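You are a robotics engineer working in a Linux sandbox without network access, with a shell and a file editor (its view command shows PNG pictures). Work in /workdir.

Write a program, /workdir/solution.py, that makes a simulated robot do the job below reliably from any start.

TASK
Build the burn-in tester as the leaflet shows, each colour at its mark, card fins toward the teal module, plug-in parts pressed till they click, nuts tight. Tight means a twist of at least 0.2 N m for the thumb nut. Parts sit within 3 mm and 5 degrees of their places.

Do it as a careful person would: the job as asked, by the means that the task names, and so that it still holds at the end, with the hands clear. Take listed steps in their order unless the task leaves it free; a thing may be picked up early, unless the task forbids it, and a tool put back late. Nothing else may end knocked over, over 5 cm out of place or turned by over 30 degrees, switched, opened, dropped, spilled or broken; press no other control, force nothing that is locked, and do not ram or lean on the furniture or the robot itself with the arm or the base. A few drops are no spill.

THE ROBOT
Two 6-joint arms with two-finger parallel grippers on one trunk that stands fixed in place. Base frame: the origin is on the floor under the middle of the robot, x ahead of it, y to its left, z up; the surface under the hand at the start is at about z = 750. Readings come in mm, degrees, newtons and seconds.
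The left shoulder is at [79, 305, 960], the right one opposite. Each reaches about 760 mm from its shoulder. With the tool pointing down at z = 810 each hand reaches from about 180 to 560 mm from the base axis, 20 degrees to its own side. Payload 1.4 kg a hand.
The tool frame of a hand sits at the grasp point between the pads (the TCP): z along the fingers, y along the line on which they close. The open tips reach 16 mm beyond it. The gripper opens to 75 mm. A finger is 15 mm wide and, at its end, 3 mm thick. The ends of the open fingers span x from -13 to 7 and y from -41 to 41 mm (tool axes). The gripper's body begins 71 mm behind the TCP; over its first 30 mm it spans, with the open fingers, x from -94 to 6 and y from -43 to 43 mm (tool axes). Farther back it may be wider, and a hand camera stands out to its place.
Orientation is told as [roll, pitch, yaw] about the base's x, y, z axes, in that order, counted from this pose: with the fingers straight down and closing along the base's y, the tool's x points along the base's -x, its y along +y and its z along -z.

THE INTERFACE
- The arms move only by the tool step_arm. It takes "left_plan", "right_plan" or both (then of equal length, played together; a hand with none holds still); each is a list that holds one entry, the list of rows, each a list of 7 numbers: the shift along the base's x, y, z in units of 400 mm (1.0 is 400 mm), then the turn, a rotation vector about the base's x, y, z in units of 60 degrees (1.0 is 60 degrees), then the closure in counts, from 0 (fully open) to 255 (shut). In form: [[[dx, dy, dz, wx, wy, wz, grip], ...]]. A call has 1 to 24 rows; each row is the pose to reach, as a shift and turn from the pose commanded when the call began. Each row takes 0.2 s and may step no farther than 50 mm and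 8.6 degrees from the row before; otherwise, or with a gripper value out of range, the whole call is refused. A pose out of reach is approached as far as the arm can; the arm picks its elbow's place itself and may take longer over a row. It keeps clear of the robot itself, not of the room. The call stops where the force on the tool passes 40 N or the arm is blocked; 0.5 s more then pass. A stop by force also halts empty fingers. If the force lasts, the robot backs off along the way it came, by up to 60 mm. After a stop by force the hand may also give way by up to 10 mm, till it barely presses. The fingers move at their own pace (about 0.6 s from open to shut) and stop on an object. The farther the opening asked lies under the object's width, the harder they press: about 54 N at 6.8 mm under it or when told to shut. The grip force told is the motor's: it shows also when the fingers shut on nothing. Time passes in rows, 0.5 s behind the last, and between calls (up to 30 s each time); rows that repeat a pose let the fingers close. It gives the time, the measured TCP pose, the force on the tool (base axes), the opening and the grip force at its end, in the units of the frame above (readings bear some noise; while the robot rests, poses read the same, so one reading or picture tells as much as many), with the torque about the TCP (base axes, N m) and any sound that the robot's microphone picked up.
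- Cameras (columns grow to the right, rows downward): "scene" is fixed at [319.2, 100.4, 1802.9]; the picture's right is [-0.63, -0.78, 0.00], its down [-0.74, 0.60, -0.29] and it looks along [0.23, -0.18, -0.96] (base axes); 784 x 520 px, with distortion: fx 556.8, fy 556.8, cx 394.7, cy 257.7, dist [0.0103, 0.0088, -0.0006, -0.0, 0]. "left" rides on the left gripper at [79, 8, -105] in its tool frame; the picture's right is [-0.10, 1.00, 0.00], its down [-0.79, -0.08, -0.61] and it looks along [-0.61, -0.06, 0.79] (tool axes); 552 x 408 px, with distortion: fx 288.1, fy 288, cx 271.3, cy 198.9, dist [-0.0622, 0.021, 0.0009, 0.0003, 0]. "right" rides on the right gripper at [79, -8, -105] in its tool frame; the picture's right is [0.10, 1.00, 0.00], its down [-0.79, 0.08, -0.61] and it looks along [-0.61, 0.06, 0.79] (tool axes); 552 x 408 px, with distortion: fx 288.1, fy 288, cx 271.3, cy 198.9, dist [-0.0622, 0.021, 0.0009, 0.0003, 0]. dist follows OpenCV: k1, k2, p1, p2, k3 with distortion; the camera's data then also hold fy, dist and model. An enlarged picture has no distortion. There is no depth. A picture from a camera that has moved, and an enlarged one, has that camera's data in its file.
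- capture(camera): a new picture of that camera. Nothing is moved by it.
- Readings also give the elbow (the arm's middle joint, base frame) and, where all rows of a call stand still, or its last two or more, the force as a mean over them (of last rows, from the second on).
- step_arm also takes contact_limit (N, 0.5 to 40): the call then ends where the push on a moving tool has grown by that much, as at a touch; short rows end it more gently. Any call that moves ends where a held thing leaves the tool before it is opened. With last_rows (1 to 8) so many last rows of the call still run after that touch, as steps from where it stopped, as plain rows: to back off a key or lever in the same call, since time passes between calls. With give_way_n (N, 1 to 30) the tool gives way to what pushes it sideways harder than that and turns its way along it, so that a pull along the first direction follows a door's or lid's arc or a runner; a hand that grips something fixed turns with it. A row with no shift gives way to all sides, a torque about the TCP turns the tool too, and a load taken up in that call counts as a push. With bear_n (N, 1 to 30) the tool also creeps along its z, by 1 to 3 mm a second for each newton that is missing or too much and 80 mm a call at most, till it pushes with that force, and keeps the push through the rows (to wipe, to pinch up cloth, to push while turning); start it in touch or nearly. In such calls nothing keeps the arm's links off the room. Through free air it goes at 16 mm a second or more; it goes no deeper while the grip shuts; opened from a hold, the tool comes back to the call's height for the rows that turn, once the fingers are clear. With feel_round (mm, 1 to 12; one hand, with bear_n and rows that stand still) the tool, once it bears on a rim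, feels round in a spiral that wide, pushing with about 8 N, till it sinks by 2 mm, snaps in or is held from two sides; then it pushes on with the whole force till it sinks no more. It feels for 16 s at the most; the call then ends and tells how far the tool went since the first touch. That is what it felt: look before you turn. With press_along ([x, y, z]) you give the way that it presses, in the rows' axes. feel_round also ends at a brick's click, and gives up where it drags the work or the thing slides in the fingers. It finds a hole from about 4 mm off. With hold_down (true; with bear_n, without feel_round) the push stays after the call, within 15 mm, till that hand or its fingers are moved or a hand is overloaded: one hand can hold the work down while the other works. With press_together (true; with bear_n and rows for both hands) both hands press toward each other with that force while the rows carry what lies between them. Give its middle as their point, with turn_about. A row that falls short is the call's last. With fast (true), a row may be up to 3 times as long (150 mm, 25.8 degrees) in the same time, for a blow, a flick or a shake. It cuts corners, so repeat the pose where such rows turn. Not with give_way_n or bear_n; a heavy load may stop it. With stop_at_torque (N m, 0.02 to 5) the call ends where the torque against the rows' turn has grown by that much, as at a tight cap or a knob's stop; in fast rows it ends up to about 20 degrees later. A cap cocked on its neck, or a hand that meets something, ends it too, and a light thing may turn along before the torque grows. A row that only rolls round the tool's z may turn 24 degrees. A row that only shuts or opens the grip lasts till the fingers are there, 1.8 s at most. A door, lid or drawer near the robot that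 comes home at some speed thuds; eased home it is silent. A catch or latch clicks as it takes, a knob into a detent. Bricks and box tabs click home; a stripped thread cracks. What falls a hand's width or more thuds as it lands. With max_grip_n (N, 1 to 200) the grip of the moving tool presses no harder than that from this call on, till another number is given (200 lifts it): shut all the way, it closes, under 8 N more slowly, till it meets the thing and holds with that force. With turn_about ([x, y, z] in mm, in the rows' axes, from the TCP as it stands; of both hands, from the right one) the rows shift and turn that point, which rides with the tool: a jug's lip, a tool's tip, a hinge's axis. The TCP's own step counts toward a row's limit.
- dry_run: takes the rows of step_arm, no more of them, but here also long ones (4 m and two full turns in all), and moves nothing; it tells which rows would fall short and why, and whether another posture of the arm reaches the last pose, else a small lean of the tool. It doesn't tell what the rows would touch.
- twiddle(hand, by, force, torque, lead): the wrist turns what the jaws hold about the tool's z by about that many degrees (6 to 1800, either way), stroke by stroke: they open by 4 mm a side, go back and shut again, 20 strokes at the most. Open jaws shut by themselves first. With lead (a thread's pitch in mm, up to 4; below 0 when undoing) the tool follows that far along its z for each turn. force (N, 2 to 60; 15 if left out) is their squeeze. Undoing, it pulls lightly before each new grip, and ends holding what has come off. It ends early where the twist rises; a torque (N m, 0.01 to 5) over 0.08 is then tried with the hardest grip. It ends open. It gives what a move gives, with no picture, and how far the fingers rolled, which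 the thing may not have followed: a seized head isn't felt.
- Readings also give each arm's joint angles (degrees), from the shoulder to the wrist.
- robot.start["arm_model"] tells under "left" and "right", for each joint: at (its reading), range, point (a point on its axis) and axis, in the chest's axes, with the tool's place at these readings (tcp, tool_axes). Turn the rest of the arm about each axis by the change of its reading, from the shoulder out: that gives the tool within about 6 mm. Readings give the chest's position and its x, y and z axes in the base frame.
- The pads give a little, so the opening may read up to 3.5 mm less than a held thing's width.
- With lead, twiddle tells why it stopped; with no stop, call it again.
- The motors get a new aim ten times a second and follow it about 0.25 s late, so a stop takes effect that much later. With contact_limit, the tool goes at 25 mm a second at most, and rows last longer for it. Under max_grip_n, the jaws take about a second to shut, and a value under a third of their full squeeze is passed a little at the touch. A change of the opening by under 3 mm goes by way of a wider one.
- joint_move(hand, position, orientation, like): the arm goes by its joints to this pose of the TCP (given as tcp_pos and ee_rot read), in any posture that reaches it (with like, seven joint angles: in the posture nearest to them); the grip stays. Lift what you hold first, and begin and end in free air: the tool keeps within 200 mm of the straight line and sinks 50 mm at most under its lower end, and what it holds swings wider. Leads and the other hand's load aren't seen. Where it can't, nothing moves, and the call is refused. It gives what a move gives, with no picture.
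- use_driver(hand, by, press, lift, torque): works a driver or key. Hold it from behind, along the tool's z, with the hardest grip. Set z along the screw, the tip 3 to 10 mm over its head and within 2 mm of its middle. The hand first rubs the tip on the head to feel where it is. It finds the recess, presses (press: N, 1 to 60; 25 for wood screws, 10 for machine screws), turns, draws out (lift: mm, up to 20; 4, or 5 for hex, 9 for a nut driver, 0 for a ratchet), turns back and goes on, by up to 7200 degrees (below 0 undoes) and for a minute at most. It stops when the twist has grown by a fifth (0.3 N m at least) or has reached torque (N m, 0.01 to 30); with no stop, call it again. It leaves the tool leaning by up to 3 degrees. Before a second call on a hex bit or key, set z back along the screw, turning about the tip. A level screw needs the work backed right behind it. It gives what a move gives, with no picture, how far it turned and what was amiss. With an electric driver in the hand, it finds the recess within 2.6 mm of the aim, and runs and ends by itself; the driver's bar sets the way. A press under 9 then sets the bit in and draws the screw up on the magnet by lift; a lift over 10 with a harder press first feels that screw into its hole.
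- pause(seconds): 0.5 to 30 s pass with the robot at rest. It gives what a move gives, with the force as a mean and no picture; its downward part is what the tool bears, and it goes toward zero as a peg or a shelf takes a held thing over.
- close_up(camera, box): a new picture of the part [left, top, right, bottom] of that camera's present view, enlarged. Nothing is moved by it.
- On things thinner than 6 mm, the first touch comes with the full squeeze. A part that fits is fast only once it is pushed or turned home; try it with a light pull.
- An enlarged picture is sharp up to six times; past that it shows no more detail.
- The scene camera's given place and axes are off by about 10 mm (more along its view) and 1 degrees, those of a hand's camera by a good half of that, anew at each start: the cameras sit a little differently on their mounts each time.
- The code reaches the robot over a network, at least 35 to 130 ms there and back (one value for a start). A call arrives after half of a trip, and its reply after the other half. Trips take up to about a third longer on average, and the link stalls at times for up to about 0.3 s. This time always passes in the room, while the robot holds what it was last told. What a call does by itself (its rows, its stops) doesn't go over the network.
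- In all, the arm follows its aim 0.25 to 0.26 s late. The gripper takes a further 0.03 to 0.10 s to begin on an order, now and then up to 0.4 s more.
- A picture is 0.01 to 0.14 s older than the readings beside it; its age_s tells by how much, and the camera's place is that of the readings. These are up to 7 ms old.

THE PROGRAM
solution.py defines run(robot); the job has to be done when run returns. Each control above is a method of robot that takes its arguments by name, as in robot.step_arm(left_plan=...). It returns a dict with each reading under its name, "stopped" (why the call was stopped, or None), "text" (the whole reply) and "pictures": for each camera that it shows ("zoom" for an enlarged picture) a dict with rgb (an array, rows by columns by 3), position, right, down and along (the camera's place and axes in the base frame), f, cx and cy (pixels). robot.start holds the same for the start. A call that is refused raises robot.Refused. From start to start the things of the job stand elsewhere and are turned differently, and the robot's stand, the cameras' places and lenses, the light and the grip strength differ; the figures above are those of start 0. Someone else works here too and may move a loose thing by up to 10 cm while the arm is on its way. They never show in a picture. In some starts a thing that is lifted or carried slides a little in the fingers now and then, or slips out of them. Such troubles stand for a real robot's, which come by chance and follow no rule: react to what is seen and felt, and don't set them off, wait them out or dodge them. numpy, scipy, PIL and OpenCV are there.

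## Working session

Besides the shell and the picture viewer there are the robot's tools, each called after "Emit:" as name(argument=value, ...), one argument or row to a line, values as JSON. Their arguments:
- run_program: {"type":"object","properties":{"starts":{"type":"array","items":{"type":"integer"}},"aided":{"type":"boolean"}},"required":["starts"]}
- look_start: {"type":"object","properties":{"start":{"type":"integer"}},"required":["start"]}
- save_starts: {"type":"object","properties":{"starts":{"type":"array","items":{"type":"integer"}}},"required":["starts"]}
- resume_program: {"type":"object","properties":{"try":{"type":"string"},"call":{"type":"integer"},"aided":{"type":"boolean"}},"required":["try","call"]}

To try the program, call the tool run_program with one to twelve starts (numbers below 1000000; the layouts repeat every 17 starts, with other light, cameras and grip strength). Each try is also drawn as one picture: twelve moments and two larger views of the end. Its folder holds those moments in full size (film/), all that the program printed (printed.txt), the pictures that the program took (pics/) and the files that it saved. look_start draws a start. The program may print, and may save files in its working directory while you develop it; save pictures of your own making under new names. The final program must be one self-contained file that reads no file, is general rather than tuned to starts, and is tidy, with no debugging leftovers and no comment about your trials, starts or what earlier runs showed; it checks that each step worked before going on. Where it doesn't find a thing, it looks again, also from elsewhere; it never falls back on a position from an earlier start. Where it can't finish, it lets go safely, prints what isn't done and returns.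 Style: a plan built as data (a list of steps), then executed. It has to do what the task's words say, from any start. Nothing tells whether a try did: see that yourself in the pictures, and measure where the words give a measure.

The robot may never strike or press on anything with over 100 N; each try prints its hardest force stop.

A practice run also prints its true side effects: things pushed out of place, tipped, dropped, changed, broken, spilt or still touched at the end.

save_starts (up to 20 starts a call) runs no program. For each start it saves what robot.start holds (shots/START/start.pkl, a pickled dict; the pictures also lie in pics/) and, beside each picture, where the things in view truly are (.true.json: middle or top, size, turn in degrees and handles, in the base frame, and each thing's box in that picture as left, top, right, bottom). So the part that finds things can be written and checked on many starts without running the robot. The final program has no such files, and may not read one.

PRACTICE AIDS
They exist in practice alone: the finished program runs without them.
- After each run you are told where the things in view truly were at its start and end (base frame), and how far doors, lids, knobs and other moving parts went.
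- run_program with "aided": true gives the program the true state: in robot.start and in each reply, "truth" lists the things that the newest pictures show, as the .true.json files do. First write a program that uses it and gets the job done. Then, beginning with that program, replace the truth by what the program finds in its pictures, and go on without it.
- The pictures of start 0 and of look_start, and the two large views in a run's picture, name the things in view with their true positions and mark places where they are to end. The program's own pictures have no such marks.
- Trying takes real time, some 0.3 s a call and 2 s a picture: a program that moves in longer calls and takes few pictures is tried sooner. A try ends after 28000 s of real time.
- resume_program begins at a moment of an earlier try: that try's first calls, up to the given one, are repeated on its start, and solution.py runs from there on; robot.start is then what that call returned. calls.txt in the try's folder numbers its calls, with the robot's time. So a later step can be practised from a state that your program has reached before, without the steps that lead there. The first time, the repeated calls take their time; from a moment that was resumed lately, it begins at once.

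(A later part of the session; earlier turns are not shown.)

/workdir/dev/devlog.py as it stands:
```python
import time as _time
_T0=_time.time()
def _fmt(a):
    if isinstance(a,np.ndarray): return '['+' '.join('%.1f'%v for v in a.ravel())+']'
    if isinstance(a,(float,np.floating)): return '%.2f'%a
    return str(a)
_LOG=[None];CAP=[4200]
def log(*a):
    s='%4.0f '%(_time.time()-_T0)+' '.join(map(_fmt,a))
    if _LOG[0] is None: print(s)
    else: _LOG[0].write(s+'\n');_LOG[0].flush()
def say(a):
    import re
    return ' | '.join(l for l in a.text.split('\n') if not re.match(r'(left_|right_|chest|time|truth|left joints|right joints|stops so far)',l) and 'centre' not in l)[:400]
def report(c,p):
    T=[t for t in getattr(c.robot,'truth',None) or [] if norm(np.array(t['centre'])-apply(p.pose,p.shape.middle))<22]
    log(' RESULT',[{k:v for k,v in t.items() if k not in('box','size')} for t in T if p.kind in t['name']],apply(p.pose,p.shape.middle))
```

```bash
cd /workdir; cat src/f_arm.py src/m_run.py
```

```text
# ---------------------------------------------------------------- one arm

BASE, OFFSETS, MOUNT, SLACK = slice(0, 6), slice(6, 12), slice(12, 18), slice(18, 24)
SAFE_HEIGHT = TABLE + 122
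STAND = (190.0, 880.0)  # a hand and its camera have to be farther ahead or higher than this
SILL = (245.0, 105.0)  # nearer than this, a hand has to keep so far from the wall, where a window sill stands out
STRIDE = 38.0
FRICTION = np.array([0.17, 0.35, 0.27, 0.25, 0.28, 0.22])  # degrees by which a moving joint trails its command
BIAS = np.array([4, 4, 4, 1, 1, 1])  # the most by which the hand is taken to sag from its command
STIFFNESS = np.array([1400, 1400, 1400, 180, 180, 180])  # N mm per degree
ERROR_SPREAD = np.r_[3, 3, 4, 0.2, 0.2, 0.2, 1, 2, 3, 4, 4, 4, 2, 2, 2, 0.8, 0.8, 0.8, 0.8, 0.8, 0.8, 0.15, 0.15, 0.15]


class Trouble(Exception):
    """A step did not work out."""


class Arm:
    """One arm and its camera. Its pose is that of the real fingers: the reading plus the estimated errors."""

    def __init__(self, robot, side):
        self.robot, self.side = robot, side
        self.chain = Chain(robot.start['arm_model'][side], np.array([0, 0, 960.0]))
        self.errors = np.zeros(len(ERROR_SPREAD))
        self.travelled, self.clicks, self.barred = 0.0, 0, []
        self.adrift = False  # after a call was cut short, the commanded pose is only roughly known
        self.reading = None
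        self.take(robot.start)
        self.command, self.aimed, (self.lead, self.bias), self.wall = self.reading, self.reading, np.zeros((2, 6)), -np.inf
        self.opening, self.held, self.grasp, self.gripped, self.in_hand = self.gap, None, None, None, None
        self.lens = View(robot.start['pictures'][side])
        self.given_camera = inv(self.reading) @ self.lens.pose
        self.camera = self.given_camera

    def take(self, reply):
        turn = Rotation.from_euler('xyz', reply[self.side + '_ee_rot'], degrees=True).as_matrix()
        before, self.reading = self.reading, pose(reply[self.side + '_tcp_pos'], turn @ DOWN)
        if before is not None:
            self.travelled += norm(between(before, self.reading) * (1, 1, 1, 3, 3, 3))
        self.gap = reply[self.side + '_finger_gap']
        self.force = np.array(reply[self.side + '_contact_force'])
        self.torque = np.array(reply[self.side + '_torque'])
        self.text = reply.get('text', '')
        self.stopped = reply.get('stopped')
        self.clicks += 'snap' in self.text

    def _base(self):
        return nudged(pose((*self.chain.base, 960)), self.errors[BASE]) @ pose((*-self.chain.base, -960))

    def _bent(self, tool, offsets):
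        angles = self.chain.inverse(tool)[0]
        return self.chain.forward(angles + offsets)[0] @ inv(self.chain.forward(angles)[0]) @ tool

    def real(self, reading):
        tool = self._base() @ self._bent(reading, self.errors[OFFSETS]) @ nudged(np.eye(4), self.errors[MOUNT])
        return nudged(tool, self.errors[SLACK])

    def nominal(self, tool):
        """The pose that a faultless arm would have at the joint angles of this real pose."""
        return inv(self._base()) @ nudged(tool, -self.errors[SLACK]) @ inv(nudged(np.eye(4), self.errors[MOUNT]))

    def reading_for(self, tool):
        return self._bent(self.nominal(tool), -self.errors[OFFSETS])

    @property
    def pose(self):
        return self.real(self.reading)

    def room(self, tool):
        """How far the pose is from the limits of the arm's stretch and joints, from the robot's body and from the wall."""
        angles, room = self.chain.inverse(self.nominal(tool))
        if room < 0:
            return room
        angles = angles - self.errors[OFFSETS]
        reading, joints, _ = self.chain.forward(angles)
        bulk = apply(reading, (*HAND_BOUNDS[:2], self.given_camera[:3, 3]))
        body = min(2 * (bulk[:, [0, 2]] - STAND).max(1).min(), np.linalg.norm(bulk - joints[1], axis=1).min() - 80)
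        hand = apply(tool, HAND_BOUNDS)[:, :2] - (0, self.wall)
        aside = min(joints[2:, 1].min() - 50 - self.wall, hand[:, 1].min(), (hand - SILL).max(1).min())
        return min(room, self.chain.margin(angles), body, aside)

    def outlines(self):
        """Convex pieces that hold the hand and the arm's links."""
        joints = self.chain.forward(self.chain.inverse(self.reading)[0])[1]
        return [apply(self.pose, gripper_points(self.gap, self.camera)),
                *((joints[link, None] + 48 * CUBE).reshape(-1, 3) for link in ([1, 2], [2, 3], [3, 5]))]

    def sensitivity(self, point):
        """How the hand's pose, taken about a point, changes with each of the errors."""
        tool, angles = self.pose, self.chain.inverse(self.reading)[0] + self.errors[OFFSETS]
        return np.hstack([lever(pose((*self.chain.base, 960)), point), self.chain.jacobian(angles, point),
                          lever(tool, point), lever(pose(tool[:3, 3]), point)])

    def commands(self, path, stride, turn=7.0, bearing=(0, 0, 0)):
        """Poses to command that lead through the path in spite of the joints' friction, bearing with a force."""
        self.aimed, before, commands = self.reading, self.chain.inverse(self.reading)[0], []
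        for goal in map(self.reading_for, path):
            twist = between(self.aimed, goal)
            count = max(1, int(np.ceil(max(norm(twist[:3]) / stride, norm(twist[3:]) / turn))))
            for row in steps(self.aimed, goal, count):
                angles = self.chain.inverse(row)[0]
                self.lead, before = np.clip(self.lead + 2 * (angles - before), -FRICTION, FRICTION), angles
                commands.append(self.strained(row, bearing))
            self.aimed = goal
        return commands

    def strained(self, reading, force):
        """The command under which the soft joints, held at the reading, bear on the pads with the force."""
        levers = self.chain.jacobian(self.chain.inverse(reading)[0], apply(reading, PAD))[:3]
        return nudged(self._bent(reading, self.lead + np.degrees(levers.T @ force) / STIFFNESS), self.bias)

    def learn_bias(self):
        """Takes the miss of a move through free air into later commands; a large one is put down to the commanded pose."""
        miss = between(self.reading, self.aimed)
        bias = self.bias + 0.6 * miss
        if self.adrift or (np.abs(bias) > BIAS).any():
            log('  resync', self.side, miss, self.bias)
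            self.bias, self.adrift = np.zeros(6), False
            self.command = self.strained(self.reading, np.zeros(3))
        else:
            log('  miss', self.side, miss, self.bias)
            self.bias = bias

    def encode(self, commands):
        closure = float(np.clip(255 * (1 - self.opening / OPEN), 0, 255))
        return [[[*map(float, between(self.command, c) / (400, 400, 400, 60, 60, 60)), closure] for c in commands]]

    def move(self, *path, stride=STRIDE, free=True, force=None, **options):
        """Follows the path in straight lines and ends bearing with the force; false if cut short."""
        if force is None:
            return move_together({self: path}, stride, free, **options)
        commands = self.commands(path, stride)
        return play({self: commands + steps(commands[-1], self.strained(self.reading_for(path[-1]), force), 2)}, **options)

    def push(self, force, goal=None):
        reading = self.reading if goal is None else self.reading_for(goal)
        rows = steps(self.command, self.strained(reading, force), 3)
        done = play({self: rows})
        if not done and not self.stopped:
            self.command = rows[1]
        return done

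    def twist(self, torque):
        """Adds so much torque about the upright, in N m, to what the hand bears with."""
        axes = self.chain.jacobian(self.chain.inverse(self.command)[0])[5]
        return play({self: steps(self.command, self._bent(self.command, 1000 * torque * axes / STIFFNESS), 2)})

    def roll(self, path, opening, turn, bearing=(0, 0, 0), **options):
        """Opens or shuts the fingers, then follows a path that mainly turns, by so many degrees a row."""
        self.opening = opening
        return play({self: [self.command, *self.commands(path, STRIDE, turn + 2, bearing)]}, fast=turn > 7, **options)

    def relax(self):
        """Takes the strain off the hand where it is."""
        self.lead = np.zeros(6)
        self.push(np.zeros(3))

    def grip(self, opening, **options):
        self.opening = opening
        return play({self: [self.command]}, **options)

    def grips(self, width):
        return -3.5 < self.gap - width < 1.5

    def check_held(self):
        if self.held and not self.grips(self.grasp.width):
            part, self.held = self.held, None
            part.leave(self.pose @ self.in_hand, lost=True)
            raise Trouble(f'the {part.name} slipped out of the fingers')

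    def sweep(self, start, goal):
        """Poses from start to goal that swing round the shoulder with evenly turning wrist joints."""
        ends = np.array([self.chain.polar(p) for p in (start, goal)])
        change, twist = ends[1] - ends[0], between(start, goal)
        count = 1 + int(max(norm(twist[:3]) / 33, norm(twist[3:]) / 6, np.abs(change[3:]).max() / 7))
        return [self.chain.from_polar(ends[0] + change * (k + 1) / count) for k in range(count)]

    def inward(self, place):
        """The level direction from a place toward the shoulder."""
        return np.r_[self.chain.base - place[:2, 3], 0] / norm(self.chain.base - place[:2, 3])

    def eased(self, tool, room=12):
        """The pose tipped, or else drawn in or out, as little as it takes to lie well within reach."""
        inward = self.inward(tool)
        for draw in sorted(range(195, -121, -15), key=abs):
            for tip in sorted(range(-30, 31, 2), key=abs):
                eased = nudged(tool, np.r_[draw * inward, tip * np.cross(Z, inward)])
                if self.room(eased) >= room:
                    return eased
        return tool

    def raised(self, tool, over=None):
        """The pose lifted till the hand and what it holds clear everything on the bench, or else the bodies given."""
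        points = gripper_points(max(self.opening, self.gap), self.camera)
        if self.held:
            points = np.r_[points, apply(self.in_hand, self.held.shape.points[::5])]
        eased = tool
        for _ in range(3):
            placed = apply(eased, points)
            lift = ((SAFE_HEIGHT if over is None else skyline(placed, over)) - placed[:, 2]).max()
            tool = shifted(tool, Z * max(0.0, lift))
            eased = self.eased(tool)
        return eased

    def travel(self, goal, over=None):
        """Up, across and down to the goal; no higher than it takes if the bodies to pass over are given."""
        for last_try in (False, True):
            start, end = self.raised(self.pose, over), self.raised(goal, over)
            across = [self.raised(tool if over is None else shifted(tool, -Z * 100), over) for tool in self.sweep(start, end)]
            if self.move(start, *across[:-1], end, goal):
                break
            if self.stopped or last_try:
                self.barred.append(goal)
                raise Trouble(f'the {self.side} arm was stopped on its way')
        if norm(between(self.pose, goal)[:3]) > 6:
            self.move(goal)

    def settle(self, goal, way, within=0.8, tries=3):
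        """Arrives at the goal in short steps along the way, and again from there if it misses."""
        for _ in range(tries):
            self.move(shifted(goal, -way), shifted(goal, -way / 2), stride=10)
            self.move(goal)
            if norm(between(self.pose, goal)[:3] * (1, 1, 0.4)) < within:
                break

    def look(self, points=None, zoom=3.0):
        """A picture from the hand camera, enlarged round the points, with the gripper blanked out."""
        if points is None:
            picture = self.robot.capture(camera=self.side)['pictures'][self.side]
        else:
            self.lens.pose = self.pose @ self.camera
            picture = enlarge(self.robot, self.side, self.lens, points, zoom)
        view = View(picture)
        self.reading = view.pose @ inv(self.given_camera)
        view.pose, view.gap = self.camera, self.gap
        view.blank(gripper_outlines(self.gap))
        view.pose = self.pose @ self.camera
        return view

    def find_fingers(self):
        """Measures where the camera sits by the fingers' outline at two openings; true if it matched."""
        views, self.camera = [], self.given_camera
        for opening in (40.0, OPEN):
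            self.grip(opening)
            view = self.look(apply(self.pose, [(6, y, z) for y in (-62, 62) for z in (-25, 30)]))
            view.pose, view.blind = self.given_camera, view.blind * 0
            views.insert(0, view)
        fits = [fit_shape(views[::turn], Fingers, np.eye(4), scatter((10, 10, 10, 0.4, 0.3, 0.4)), (), 60, (12, 8, 5, 3, 2),
                          pose(depth * self.given_camera[:3, 2])) for turn in (1, -1) for depth in (0, -10, 10, -20, 20)]
        best = max(fits, key=lambda fit: fit.share)
        self.camera = inv(best.pose) @ self.given_camera
        log(self.side, 'fingers', best.share, between(np.eye(4), best.pose))
        return best.share > 0.7


def play(commands, **options):
    """Sends each arm's commands, all arms together; false if a call was cut short."""
    rows = {arm: [] for arm in commands}
    for arm, poses in commands.items():
        for last, goal in zip([arm.command, *poses], poses):
            twist = between(last, goal)
            count = 1 + int(max(norm(twist[:3]) / 48, norm(twist[3:]) / 8.3) / (3 if options.get('fast') else 1))
            rows[arm] += steps(last, goal, count)
    count = max(map(len, rows.values()))
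    for first in range(0, count, 24):
        parts = {arm: (r + r[-1:] * (count - len(r)))[first:first + 24] for arm, r in rows.items()}
        reply = next(iter(rows)).robot.step_arm(**{arm.side + '_plan': arm.encode(p) for arm, p in parts.items()}, **options)
        short = bool(reply['stopped']) or 'out of reach' in reply['text']
        for arm, part in parts.items():
            arm.take(reply)
            arm.command = part[-1]
            if short:
                arm.command, arm.bias, arm.adrift = arm.reading, np.zeros(6), True
            arm.check_held()
        if short:
            return False
    return True


def move_together(paths, stride=STRIDE, free=True, **options):
    """Leads each arm through its path; free says that nothing is touched on the way."""
    arrived = play({arm: arm.commands(path, stride) for arm, path in paths.items()}, **options)
    for arm in paths if arrived and free else ():
        arm.learn_bias()
    return arrived


def enlarge(robot, camera, whole, points, zoom):
    """A close-up of the camera's whole view that holds the points, enlarged by zoom at the most."""
    size, pixels = whole.size, whole.project(points)
    low, high = np.clip(pixels.min(0), 0, size), np.clip(pixels.max(0), 0, size)
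    half = size * np.clip(((high - low) / size).max(), 1 / zoom, 1) / 2
    middle = np.clip((low + high) / 2, half, size - half)
    return robot.close_up(camera=camera, box=[int(v) for v in (*(middle - half), *(middle + half))])['pictures']['zoom']


# ---------------------------------------------------------------- the plan

ATTEMPTS = 7
Step = namedtuple('Step', 'title action arguments needs_survey', defaults=((), True))


def make_plan():
    plan = [Step('find the chassis and read its marks', find_chassis, (), False),
            Step('find the edges of the bench', measure_bench, (), False),
            Step('find the parts', survey, (), False),
            Step('draw the chassis within reach', draw_near)]
    for kind, seats in SEATS.items():
        for index in reversed(range(len(seats))):
            name = f'{kind} {index + 1} of {len(seats)}'
            plan.append(Step('fit ' + name, fit_part, (kind, index)))
            if kind == 'nut':
                plan.append(Step('tighten ' + name, tighten, (index,)))
    return plan + [Step('take the hands away', Cell.park, (), False)]


def clear_hands(cell):
    """Takes both hands off the work and lays down what they hold, unless it can't stand by itself."""
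    for arm in cell.arms.values():
        arm.relax()
        if arm.held:
            arm.move(shifted(arm.pose, Z * 30), stride=7, free=False)
            if not arm.held.loose:
                lay_aside(cell, arm)
        elif norm(between(arm.pose, PARKED[arm.side])[:3]) > 50:
            withdraw(arm, arm.opening or arm.gap + 10)


def carry_out(cell, step):
    """Does a step, and after trouble looks round and tries it again; true if it got done."""
    for attempt in range(ATTEMPTS):
        try:
            if attempt:
                clear_hands(cell)
                if step.needs_survey:
                    survey(cell)
            step.action(cell, *step.arguments)
            return True
        except (Trouble, cell.robot.Refused) as trouble:
            print(f'{step.title}: {trouble}')
            log('TROUBLE', step.title, trouble)
    return False


def give_up(cell):
    """Lays down what a hand still holds and takes the hands away."""
    try:
        clear_hands(cell)
        for arm in cell.arms.values():
            if arm.held:
                lay_aside(cell, arm)
        cell.park()
    except (Trouble, cell.robot.Refused) as trouble:
        print(f'while taking the hands away: {trouble}')


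def run(robot):
    cell, plan = Cell(robot), make_plan()
    for number, step in enumerate(plan):
        if not carry_out(cell, step):
            give_up(cell)
            print('Not done: ' + '; '.join(step.title for step in plan[number:]))
            return
    print('The tester is built.')
```

```bash
cd /workdir; cat src/a_geom.py src/g_parts.py src/h_cell.py
```

```text
"""Builds the burn-in tester with two arms, a scene camera and two hand cameras.

Lengths are in mm, angles in degrees, poses are 4 x 4 matrices.
"""
import heapq
from collections import namedtuple
from functools import lru_cache
from itertools import permutations
from operator import itemgetter

import cv2
import numpy as np
from scipy.optimize import linprog
from scipy.spatial.transform import Rotation

cv2.setNumThreads(1)

# ---------------------------------------------------------------- poses

TABLE = 750.0
X, Y, Z = np.eye(3)
DOWN = np.diag([-1.0, 1.0, -1.0])
CUBE = np.mgrid[-1:2:2, -1:2:2, -1:2:2].reshape(3, -1).T


def rot(vector):
    return cv2.Rodrigues(np.radians(np.asarray(vector, float)))[0]


def rotvec(matrix):
    return np.degrees(Rotation.from_matrix(matrix[:3, :3]).as_rotvec())


def pose(place=(0, 0, 0), turn=None):
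    out = np.eye(4)
    out[:3, 3] = place
    if turn is not None:
        out[:3, :3] = turn
    return out


def flat(x, y, yaw=0.0, z=TABLE):
    return pose((x, y, z), rot(Z * yaw))


def turned(p, yaw):
    return p @ pose(turn=rot(Z * yaw))


def inv(p):
    return pose(-p[:3, :3].T @ p[:3, 3], p[:3, :3].T)


def apply(p, points):
    return np.asarray(points, float) @ p[:3, :3].T + p[:3, 3]


def shifted(p, shift):
    return pose(p[:3, 3] + shift, p[:3, :3])


def nudged(p, twist):
    """The pose after a shift and a turn about its own origin, both in the outer axes."""
    return pose(p[:3, 3] + twist[:3], rot(twist[3:]) @ p[:3, :3])


def between(a, b):
    """The twist that nudges a into b."""
    return np.r_[b[:3, 3] - a[:3, 3], rotvec(b[:3, :3] @ a[:3, :3].T)]


def steps(a, b, count):
    """So many evenly spaced poses that lead from a to b."""
    twist = between(a, b)
    return [nudged(a, twist * (k + 1) / count) for k in range(count)]


def yaw_of(p):
    return np.degrees(np.arctan2(p[1, 0] - p[0, 1], p[0, 0] + p[1, 1]))


def wrap(angle, period=360.0):
    return (angle + period / 2) % period - period / 2


def norm(v):
    return float(np.linalg.norm(v))


def lever(axes, point):
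    """The twist about a point that unit shifts along and turns about the axes of a pose make."""
    out = np.kron(np.eye(2), axes[:3, :3])
    out[:3, 3:] = np.radians(np.cross(axes[:3, :3].T, point - axes[:3, 3])).T
    return out


def scatter(spread, place=None, axes=None):
    """The covariance of a pose that is uncertain by spread along and about its own or the given axes."""
    root = np.diag(np.maximum(spread, 0.01))
    if place is not None:
        root = lever(place if axes is None else axes, place[:3, 3]) @ root
    return root @ root.T


def aim(yaw, tilt):
    """Tool axes with a level closing line and the fingers tilted away from the hand camera."""
    return rot(Z * yaw) @ rot(-Y * tilt) @ DOWN



# ---------------------------------------------------------------- things, grips and seats

PRESSES = (9, 15, 21)  # N, one after the other till a part clicks
TILTS = (0, 6, 12, 18, 21, 24, 30, 35, 40, 44, 48, 51, 54)

# yaw of the closing line from the thing's y, height of the gripped point, width there, spare opening, cost,
# how far the tips reach past the point, and by how much the closing line may slope or stand askew
Grip = namedtuple('Grip', 'yaw height width spare cost depth cants swivels', defaults=(0, 8, (0,), (0,)))

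# the colours by which a thing is spotted (None: its own), the width and height of that patch,
# its reach from the thing's middle, how well the colours have to match, and the shifts along y that may deceive
Cue = namedtuple('Cue', 'looks width height slack least slips', defaults=(0.55, ()))

# entry is how far above its seat a part first meets the chassis, lies are the turns in which it rests on a table,
# rescues are the grips that take it from any side once it has fallen, and twins are the turns that leave it looking the same
UP, SIDE, END, OVER, ROUND = (0, 0, 0), (90, 0, 0), (0, 90, 0), (180, 0, 0), (0, 0, 180)
Kind = namedtuple('Kind', 'cue entry grips lies rescues twins', defaults=(0, (), (), (), [ROUND]))
KINDS = {
    'chassis': Kind(Cue(['pcb'], 150, 14, 60, 0.4)),
    'card rack': Kind(Cue(['dark'], 60, 20, 70, 0.6, (-32, 32))),
    'fan tray': Kind(Cue(['dark'], 45, 30, 70, 0.6)),
    'fuse strip': Kind(Cue(['dark'], 30, 5, 80, 0.6, (-36, 36)), 0, [Grip(90, 9, 8.6, 14, 0, 4)]),
    'bar rest': Kind(Cue(['dark', 'grey'], 30, 15, 80, 0.6)),
    'module': Kind(Cue(None, 24, 20, 14), 5.5, [Grip(0, 16, 30, 16), Grip(90, 16, 52, 14, 12)],
                   (UP, SIDE, END, OVER), [Grip(0, 16, 30, 16, 30, 5), Grip(90, 16, 52, 14, 30, 5)]),
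    'relay': Kind(Cue(None, 24, 28, 14), 5.5, [Grip(0, 22, 28, 16), Grip(90, 22, 21, 16)],
                  (UP, SIDE, END, OVER), [Grip(0, 21, 28, 16, 30, 5), Grip(90, 21, 21, 16, 30, 5)]),
    'fan': Kind(Cue(None, 30, 30, 30), 16, [Grip(0, 50, 60, 13), Grip(0, 57, 60, 13, 14), Grip(90, 50, 15, 16, 15)],
                (UP, END, SIDE), [Grip(0, 46, 60, 13, 30, 4), Grip(90, 44, 15, 16, 30, 4)],
                [(90, 0, 0), (-90, 0, 0), OVER, ROUND, (0, 180, 0), (0, 127.28, 127.28), (0, 127.28, -127.28)]),
    'card': Kind(Cue(['dark'], 40, 10, 40), 25.8, [Grip(0, 58, 11.7, 12), Grip(90, 62.5, 47.6, 12, 40)],
                 ((92, 0, 0), (-84.5, 0, 0), OVER), [Grip(90, 58.5, 47.6, 12, 30, 3), Grip(0, 58.5, 11.7, 12, 30, 4)], []),
    'fuse': Kind(Cue(None, 10, 5, 14), 7.5, [Grip(90, 21, 5.1, 12), Grip(0, 21, 18.8, 10, 25)],
                 (END, OVER), [Grip(0, 14, 18.8, 10, 30, 1), Grip(90, 14, 5.1, 12, 30, 3)]),
    'bar': Kind(Cue(None, 22, 9, 80), 19.4, [Grip(90, 9.5, 22, 16), Grip(90, 4.5, 23, 7, 0, 6.5, (-21, -19, -16, 16, 19, 21)),
                                             Grip(90, 4.5, 23, 7, 40, 6.5, (-35, -31, -27, -24, 24, 27, 31, 35))],
                (UP,), [Grip(90, 8.5, 22, 14, 20, 4.5, (0,), (0, -15, 15, -25, 25, -35, 35, -45, 45))], [OVER]),
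    'nut': Kind(Cue(None, 24, 10, 14), 10.4, [Grip(0, 9, 24.5, 14, 0, 6, (0, -10, 10))],
                (UP, END, OVER), [Grip(0, 8.5, 24.5, 14, 30, 4)], [Z * yaw for yaw in range(3, 360, 3)])}


class Thing:
    """A rigid thing and where it is believed to be; slot is its pose in the frame of its holder, if it has one."""

    def __init__(self, kind, shape, holder=None, slot=(0, 0, 0)):
        self.kind, self.shape, self.pose, self.holder, self.slot = kind, shape, None, holder, pose(slot)
        self.cue, self.entry, self.grips, lies, self.rescues, self.twins = KINDS[kind]
        self.paint, self.strokes, self.misses = PAINTS[shape.paint[0]], 0, 0
        self.name = f'{self.paint} {kind}' if kind in KIT_PAINTS else kind
        self.turns, self.tilts = (range(0, 180, 15), (0,)) if kind == 'nut' else ((0,), TILTS)
        self.loose = kind in ('card', 'fuse')  # it stands only in a slot, and has some play there
        self.core = (shape.lo[0] + shape.hi[0]) / 2.0
        self.lies = [self.grounded(pose(-rot(lie) @ shape.middle, rot(lie)), 0) for lie in lies]
        self.astray, self.traces = False, []  # whether it may lie anyhow, and where it has been of late

    @property
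    def body(self):
        return self.shape, self.pose

    def corners(self, margin=0.0):
        return apply(self.pose, self.shape.middle + CUBE * ((self.shape.high - self.shape.low) / 2 + margin))

    def leave(self, place, lost=False):
        """Notes that the part has left a place; lost says that it may now lie anyhow near there."""
        self.traces = [apply(place, self.shape.middle)[:2], *self.traces[:1]]
        self.pose, self.holder, self.astray, self.misses = None, None, self.astray or lost, int(lost)

    def grounded(self, place, floor=TABLE):
        return shifted(place, Z * (floor - apply(place, self.shape.points)[:, 2].min()))

    def settled(self, place, within=6.0):
        """The pose without the slight lean that it shows against standing or against one of the lies."""
        up = max((place[:3, :3] @ lie[2, :3] for lie in (np.eye(4), *self.lies)), key=itemgetter(2))
        lean = np.degrees(np.cross(up, Z))
        turn = rot(lean * (norm(lean) < within and up[2] > 0)) @ place[:3, :3]
        return pose(apply(place, self.core) - turn @ self.core, turn)

    def handiest(self, place):
        """Of the poses that look the same, the one that is nearest to a lie and best to grip."""
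        def merit(p):
            return 9 * max(p[2, :3] @ lie[2, :3] for lie in self.lies) - abs(p[2, 1]) + 0.3 * abs(p[1, 1]) - 0.1 * p[0, 2]

        return max((place @ self.spun(twin) for twin in (UP, *self.twins)), key=merit)

    def spun(self, turn):
        return pose(self.core, rot(turn)) @ pose(-self.core)


def make_kit():
    """The chassis, the holders and the parts, in the order in which they are looked for."""
    rack, tray = Thing('card rack', rack_shape()), Thing('fan tray', fan_tray_shape())
    strip, rest = Thing('fuse strip', fuse_strip_shape()), Thing('bar rest', bar_rest_shape())
    kit = [Thing('chassis', chassis_shape(KIT_PAINTS)), rack, tray, strip, rest, Thing('bar', bar_shape(), rest, (0, 0, 12))]
    kit += [Thing('card', card_shape(paint), rack, (0, 64 - 32 * k, 4)) for k, paint in enumerate(KIT_PAINTS['card'])]
    kit += [Thing('fuse', fuse_shape(paint), strip, (0, 72 - 36 * k, 4)) for k, paint in enumerate(KIT_PAINTS['fuse'])]
    kit += [Thing('module', module_shape(paint)) for paint in KIT_PAINTS['module']]
    for y in (48, -48):
        kit += [Thing('fan', fan_shape(), tray, (0, y, 4)), Thing('relay', relay_shape()), Thing('nut', nut_shape())]
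    return kit


# the seats of each kind of part in the chassis' frame, from +y to -y, the kinds in the leaflet's order
SEATS = {'module': [(-45, y, PCB) for y in (106, -106)], 'relay': [(58, y, PCB) for y in (106, -106)],
         'fan': [(71, y, PCB) for y in (36, -36)], 'card': [(12, y, PCB + 1.4) for y in ROW],
         'fuse': [(-57.7, y, PCB + 0.4) for y in ROW], 'bar': [(12, 0, POST_TOP)],
         'nut': [(*post, POST_TOP + 9) for post in POSTS]}


# ---------------------------------------------------------------- the two arms, the cameras and the chassis

PARKED = {'left': pose((200, 400, 960), aim(10, 0)), 'right': pose((200, -360, 960), aim(-10, 0))}


class Cell:
    """Keeps the arms' errors and the chassis' place in one Kalman filter, fed by the hand cameras."""

    def __init__(self, robot):
        self.robot = robot
        self.arms = {side: Arm(robot, side) for side in ('left', 'right')}
        self.things, self.marks, self.walls, self.front = make_kit(), dict(KIT_PAINTS), [], 0.0
        self.chassis = self.things[0]
        self.covariance = np.diag(np.r_[ERROR_SPREAD, ERROR_SPREAD, 15, 15, 1.5] ** 2)
        self.scene = View(robot.start['pictures']['scene'])
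        self.given_scene = self.scene.pose
        self.scene_serves = self.scene.pose[2, 2] < -0.65  # from low down, the things hide each other

    def of_kind(self, kind):
        return [thing for thing in self.things if thing.kind == kind]

    def contents(self, holder):
        return [thing for thing in self.things if thing.holder is holder]

    def put(self, thing, place):
        """Notes where a thing is, and with it what stands in it."""
        thing.pose = place
        for part in self.contents(thing):
            part.pose = place @ part.slot

    def bodies(self, *left_out):
        return [t.body for t in self.things if t.pose is not None and t not in left_out]

    def obstacles(self, *left_out):
        return self.bodies(*left_out) + self.walls

    def park(self, *working):
        """Takes the arms out of the way, but for the working ones."""
        for side, arm in self.arms.items():
            if arm not in working and norm(between(arm.pose, PARKED[side])[:3]) > 50:
                arm.travel(PARKED[side])

    def overview(self, points=None, zoom=6.0):
        """A picture from the scene camera, enlarged round the points, with the arms blanked out."""
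        view = View(self.robot.capture(camera='scene')['pictures']['scene'] if points is None
                    else enlarge(self.robot, 'scene', self.scene, points, zoom))
        view.pose = self.scene.pose @ inv(self.given_scene) @ view.pose
        view.blank([piece for arm in self.arms.values() for piece in arm.outlines()])
        return view

    def loosen_chassis(self, shift, turn):
        self.covariance[-3:, -3:] += np.diag(np.square([shift, shift, turn]))

    def sight_chassis(self, arm, view):
        """Fits the chassis in a hand picture and updates the filter; the view's pose follows."""
        own = np.arange(24) + 24 * (arm.side == 'right')
        kept = np.ones(len(self.covariance))
        kept[own[SLACK]] = np.exp(-arm.travelled / 120) * (0.8 if arm.travelled > 1 else 1)
        self.covariance *= np.outer(kept, kept)
        self.covariance[own[SLACK], own[SLACK]] += (1 - kept[own[SLACK]] ** 2) * ERROR_SPREAD[SLACK] ** 2
        arm.errors[SLACK] *= kept[own[SLACK]]
        arm.travelled, view.pose = 0.0, arm.pose @ arm.camera

        others = self.bodies(self.chassis) + ([(arm.held.shape, arm.pose @ arm.in_hand)] if arm.held else [])
        place = self.chassis.pose
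        model = np.zeros((6, len(kept)))
        model[:, own], model[[0, 1, 5], [-3, -2, -1]] = -arm.sensitivity(place[:3, 3]), 1
        for slid in (0.0, 8.0):
            covariance = self.covariance + np.diag(np.r_[np.zeros(48), slid, slid, slid / 4] ** 2)
            expected = model @ covariance @ model.T
            fit = search_shape([view], self.chassis.shape, place, expected, others, good=0.7, tries=8)
            if fit.share < 0.55 or fit.count < 80:
                log(arm.side, 'chassis FAILED', fit.share, fit.count, between(place, fit.pose))
                continue
            noise = np.linalg.inv(fit.information + 1e-4 * np.eye(6)) + np.diag(np.square([0.15] * 3 + [0.06] * 3))
            surprise = between(place, fit.pose) @ np.linalg.solve(expected + noise, between(place, fit.pose))
            log(arm.side, 'chassis', fit.share, fit.count, between(place, fit.pose), surprise)
            if surprise < (80 if slid else 30):
                break
        else:
            return False
        self.covariance = covariance
        seen = inv(view.pose) @ fit.pose
        start, change = (np.r_[self.arms['left'].errors, self.arms['right'].errors, place[:2, 3], yaw_of(place)],
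                         np.zeros(len(kept)))
        for _ in range(3):
            model[:, own] = -arm.sensitivity(self.chassis.pose[:3, 3])
            gain = self.covariance @ model.T @ np.linalg.inv(model @ self.covariance @ model.T + noise)
            change = gain @ (between(self.chassis.pose, view.pose @ seen) + model @ change)
            state = start + change
            self.arms['left'].errors, self.arms['right'].errors = state[:24], state[24:48]
            self.put(self.chassis, flat(*state[48:]))
            view.pose = arm.pose @ arm.camera
        self.covariance -= gain @ model @ self.covariance
        self.covariance = (self.covariance + self.covariance.T) / 2
        return True
```

```bash
cd /workdir; cat dev/h.py; cat solution.py; cat dev/devbuild.py dev/build.py
```

```text
from lib import *
import lib,os,re
from lib import _time,_T0
class Proxy:
    """counts calls, writes every call to trace.txt"""
    def __init__(s,robot,n=0): s.r=robot;s.n=n;s.start=robot.start;s.Refused=robot.Refused;s.f=open('trace.txt','w');s.last=robot.start;s.truth=robot.start.get('truth')
    def __getattr__(s,name):
        if name.startswith('__'): raise AttributeError(name)
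        def call(**kw):
            s.n+=1
            if _time.time()-_T0>CAP[0]: raise TimeoutError
            o={k:(v if not k.endswith('_plan') else '%d rows to %s'%(len(v[0]),np.round(np.array(v[0][-1])*(400,400,400,60,60,60,1),1).tolist())) for k,v in kw.items()}
            try: r=getattr(s.r,name)(**kw)
            except Exception as e: s.f.write('%d %s %s REFUSED %s\n'%(s.n,name,o,e));s.f.flush();raise
            t=' | '.join(l for l in r.get('text','').split('\n') if not re.match(r'(left_|right_|chest|time|truth|left joints|right joints|stops so far)',l) and 'centre' not in l)
            h='left' if 'left_plan' in kw or kw.get('hand')=='left' else 'right'
            if h+'_tcp_pos' in r and name not in('capture','close_up'): t='t%.1f %s %s F%s T%s g%s/%s '%(r['time'],r[h+'_tcp_pos'],r[h+'_ee_rot'],r[h+'_contact_force'],r[h+'_torque'],r[h+'_finger_gap'],r[h+'_finger_force'])+t;s.last=r
            else: t=''
            if r.get('truth'): s.truth=r['truth']
            s.f.write('%d %s %s -> %s\n'%(s.n,name,o,t[:700]));s.f.flush();return r
        return call
    def __reduce__(s): return (int,(s.n,))
def checkpoint(c,name):
    pickle.dump(c,open('ck_%s.pkl'%name,'wb'));log('CHECKPOINT',name,c.robot.n)
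def restore(robot,run,name):
    c=pickle.load(open('/workdir/runs/%s/ck_%s.pkl'%(run,name),'rb'));c.robot=Proxy(robot,c.robot)
    for a in c.arms.values(): a.robot=c.robot
    for p,q in zip(c.things,make_kit()):
        for k in('grips','entry','turns','tilts','cue','lies','rescues','twins','core','loose'): setattr(p,k,getattr(q,k))
        for k in('astray','traces','misses'): p.__dict__.setdefault(k,getattr(q,k))
    return c
def go(c,first=0,last=99,skip=(),most=0):
    plan=make_plan()[:last];bad=0
    for n,step in list(enumerate(plan))[first:]:
        if n in skip: continue
        log('#### STEP',n,step.title);checkpoint(c,str(n))
        try: ok=carry_out(c,step)
        except TimeoutError: print('TIME CAP',n,step.title);return
        if not ok:
            checkpoint(c,'fail%d'%n);give_up(c);print('NOT DONE',n,step.title);bad+=1
            if bad>most or n<4: return
    print('done')
class Dropper(Proxy):
    """practice only: opens the fingers for a moment after so many rows"""
    side=None
    def step_arm(s,**kw):
        k=s.side and s.side+'_plan'
        if k in kw:
            rows=[list(r) for r in kw[k][0]]
            if s.rows<len(rows):
                i=s.rows;rows=rows[:i+3]+[list(rows[min(i+2,len(rows)-1)]) for _ in range(4)];rows=rows[:24]
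                for r in rows[i:i+2]: r[6]=s.open
                s.side=None;log('DROP at row',i);r=dict(Proxy.__getattr__(s,'step_arm')(**{**kw,k:[rows]}))
                s.cell.arms[k[:-5]].take(r);r['stopped']='the held thing left the tool';return r
            s.rows-=len(rows)
        return Proxy.__getattr__(s,'step_arm')(**kw)
def arm_drop(c,arm,rows): r=c.robot;r.cell=c;r.side=arm.side;r.rows=rows;r.open=255*(1-min(75,arm.gap+9)/75)
def drop_plan(c,wanted):
    """wanted: {(kind, nth pick of the kind): rows after the grip}"""
    old=lib.take_hold;count={}
    def take(cell,thing,grasp):
        old(cell,thing,grasp);n=count[thing.kind]=count.get(thing.kind,0)+1
        if (thing.kind,n) in wanted: arm_drop(cell,grasp.arm,wanted[thing.kind,n])
    lib.take_hold=take
def which_start(robot):
    f='/workdir/dev/startmap.pkl'
    return pickle.load(open(f,'rb')).get(tuple(np.round(robot.start['right_tcp_pos']+robot.start['left_tcp_pos'],1)))
def truth_near(c,p):
    return [{k:v for k,v in t.items() if k not in('box','size')} for t in c.robot.truth or [] if norm(np.array(t['centre'])-apply(p.pose,p.shape.middle))<25 and p.kind in t['name']]
import sys;sys.path.insert(0,'/workdir/dev')
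from h import *
import lib
def tilt_test(c,kind,index,about,angle,mode):
    seat=pose(SEATS[kind][index]);arm=fetch(c,kind,c.marks[kind][index] if kind in c.marks else None,seat);part=arm.held;g=arm.grasp
    seek(c,arm,seat@pose(turn=rot(about*angle)),plug_in)
    let_go(arm,7);part.holder,part.slot=c.chassis,seat;c.put(c.chassis,c.chassis.pose)
    def see(tag):
        d=check_fitted(c,arm,part);log('XX',kind,tag,d,truth_near(c,part),arm.clicks);return d
    see('clicked')
    def hold(tilt):
        goal=part.pose@pose(turn=rot(about*tilt))@g.pose;arm.opening=g.width+8
        arm.move(goal@pose(-Z*20),stride=12);arm.move(goal,stride=7);arm.grip(0);log('XX hold',arm.gap,between(goal,arm.pose));return goal
    if mode==0:
        # press on top with shut fingers
        arm.grip(0);top=shifted(part.pose@g.pose,Z*(part.shape.high[2]+8-g.pose[2,3]+8))
        arm.move(shifted(top,Z*12),stride=12);arm.move(top,stride=4,free=False);s=arm.pose
        for f in(10,20,28): arm.push(-Z*f,s);log('XX top',between(top,arm.pose),arm.force,say(arm))
        arm.relax();withdraw(arm,30);see('top pressed')
    goal=hold(angle)
    back=part.pose@pose(turn=rot(-about*angle*1.5))@g.pose
    arm.move(back,stride=3,free=False);arm.push(-Z*12,back);log('XX turned',between(goal,arm.pose),arm.force,arm.torque,say(arm));arm.relax();withdraw(arm,g.width+8);see('turned')
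    goal=hold(0);s=arm.pose
    for f in(4,8,12,16,20,25):
        arm.push(Z*f,s);log('XX pull',f,between(s,arm.pose),arm.force,arm.gap,say(arm))
        if between(s,arm.pose)[2]>7: break
    v=arm.look();keep('pulled',v,arm);log('XX',truth_near(c,part))
    arm.push(-Z*3,s);arm.push(-Z*15,s);log('XX back',between(s,arm.pose),arm.force,say(arm));arm.relax();withdraw(arm,g.width+8);see('after pull')
def run(robot):
    quiet();lib.CAP[0]=1700
    c=Cell(Dropper(robot));s=which_start(robot)
    if s in(1003,1004,1006):
        go(c,0,4)
        for a in(('relay',1,Y,8,s%2),('fuse',4,X,7,s%2)):
            try: tilt_test(c,*a)
            except Trouble as e: print(e);clear_hands(c)
        c.park();return
    n,rows={1002:(1,4),1005:(1,9),1008:(1,14),1010:(2,6),1013:(2,11),1015:(1,19),1018:(2,17)}[s];drop_plan(c,{('bar',n):rows})
    go(c,0,21,skip=range(8,20))
"""self-contained build with logging; optional argument: file with another run()"""
import glob,sys,re
src=''.join(open(f).read() for f in sorted(glob.glob('/workdir/src/*.py')))
lib=open('/workdir/dev/lib.py').read();h=open('/workdir/dev/h.py').read()
out=src+'\nimport os,re,pickle,sys,types\n'+open('/workdir/dev/devlog.py').read()+lib[lib.index('KEPT=[]'):lib.index('def dump')]+"def quiet(): _LOG[0]=open('log.txt','w')\n"
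out+=h[h.index('class Proxy'):h.index('def checkpoint')]+'''
def checkpoint(c,name):
    m=sys.modules.setdefault('lib',types.ModuleType('lib'))
    for k,v in list(globals().items()):
        if isinstance(v,type) and v.__module__==__name__: v.__module__='lib';setattr(m,k,v)
    try: pickle.dump(c,open('ck_%s.pkl'%name,'wb'))
    except Exception as e: log('no checkpoint',e)
    log('CHECKPOINT',name,c.robot.n)
'''+h[h.index('def go('):h.index('class Dropper')]+'def run(robot): quiet();go(Cell(Proxy(robot)))\n'
open('/workdir/solution.py','w').write(out)
"""concatenates src into one file without the development calls"""
import ast,glob,sys
src=''.join(open(f).read() for f in sorted(glob.glob('/workdir/src/*.py')))
drop=set()
for n in ast.walk(ast.parse(src)):
    if isinstance(n,ast.Expr) and isinstance(n.value,ast.Call) and getattr(n.value.func,'id','') in('log','keep','report'):
        drop|=set(range(n.lineno,n.end_lineno+1))
out=''.join(l for i,l in enumerate(src.splitlines(True),1) if i not in drop)
while '\n\n\n\n' in out: out=out.replace('\n\n\n\n','\n\n\n')
ast.parse(out);open(sys.argv[1] if len(sys.argv)>1 else '/workdir/solution.py','w').write(out);print(len(out.splitlines()),'lines')
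```

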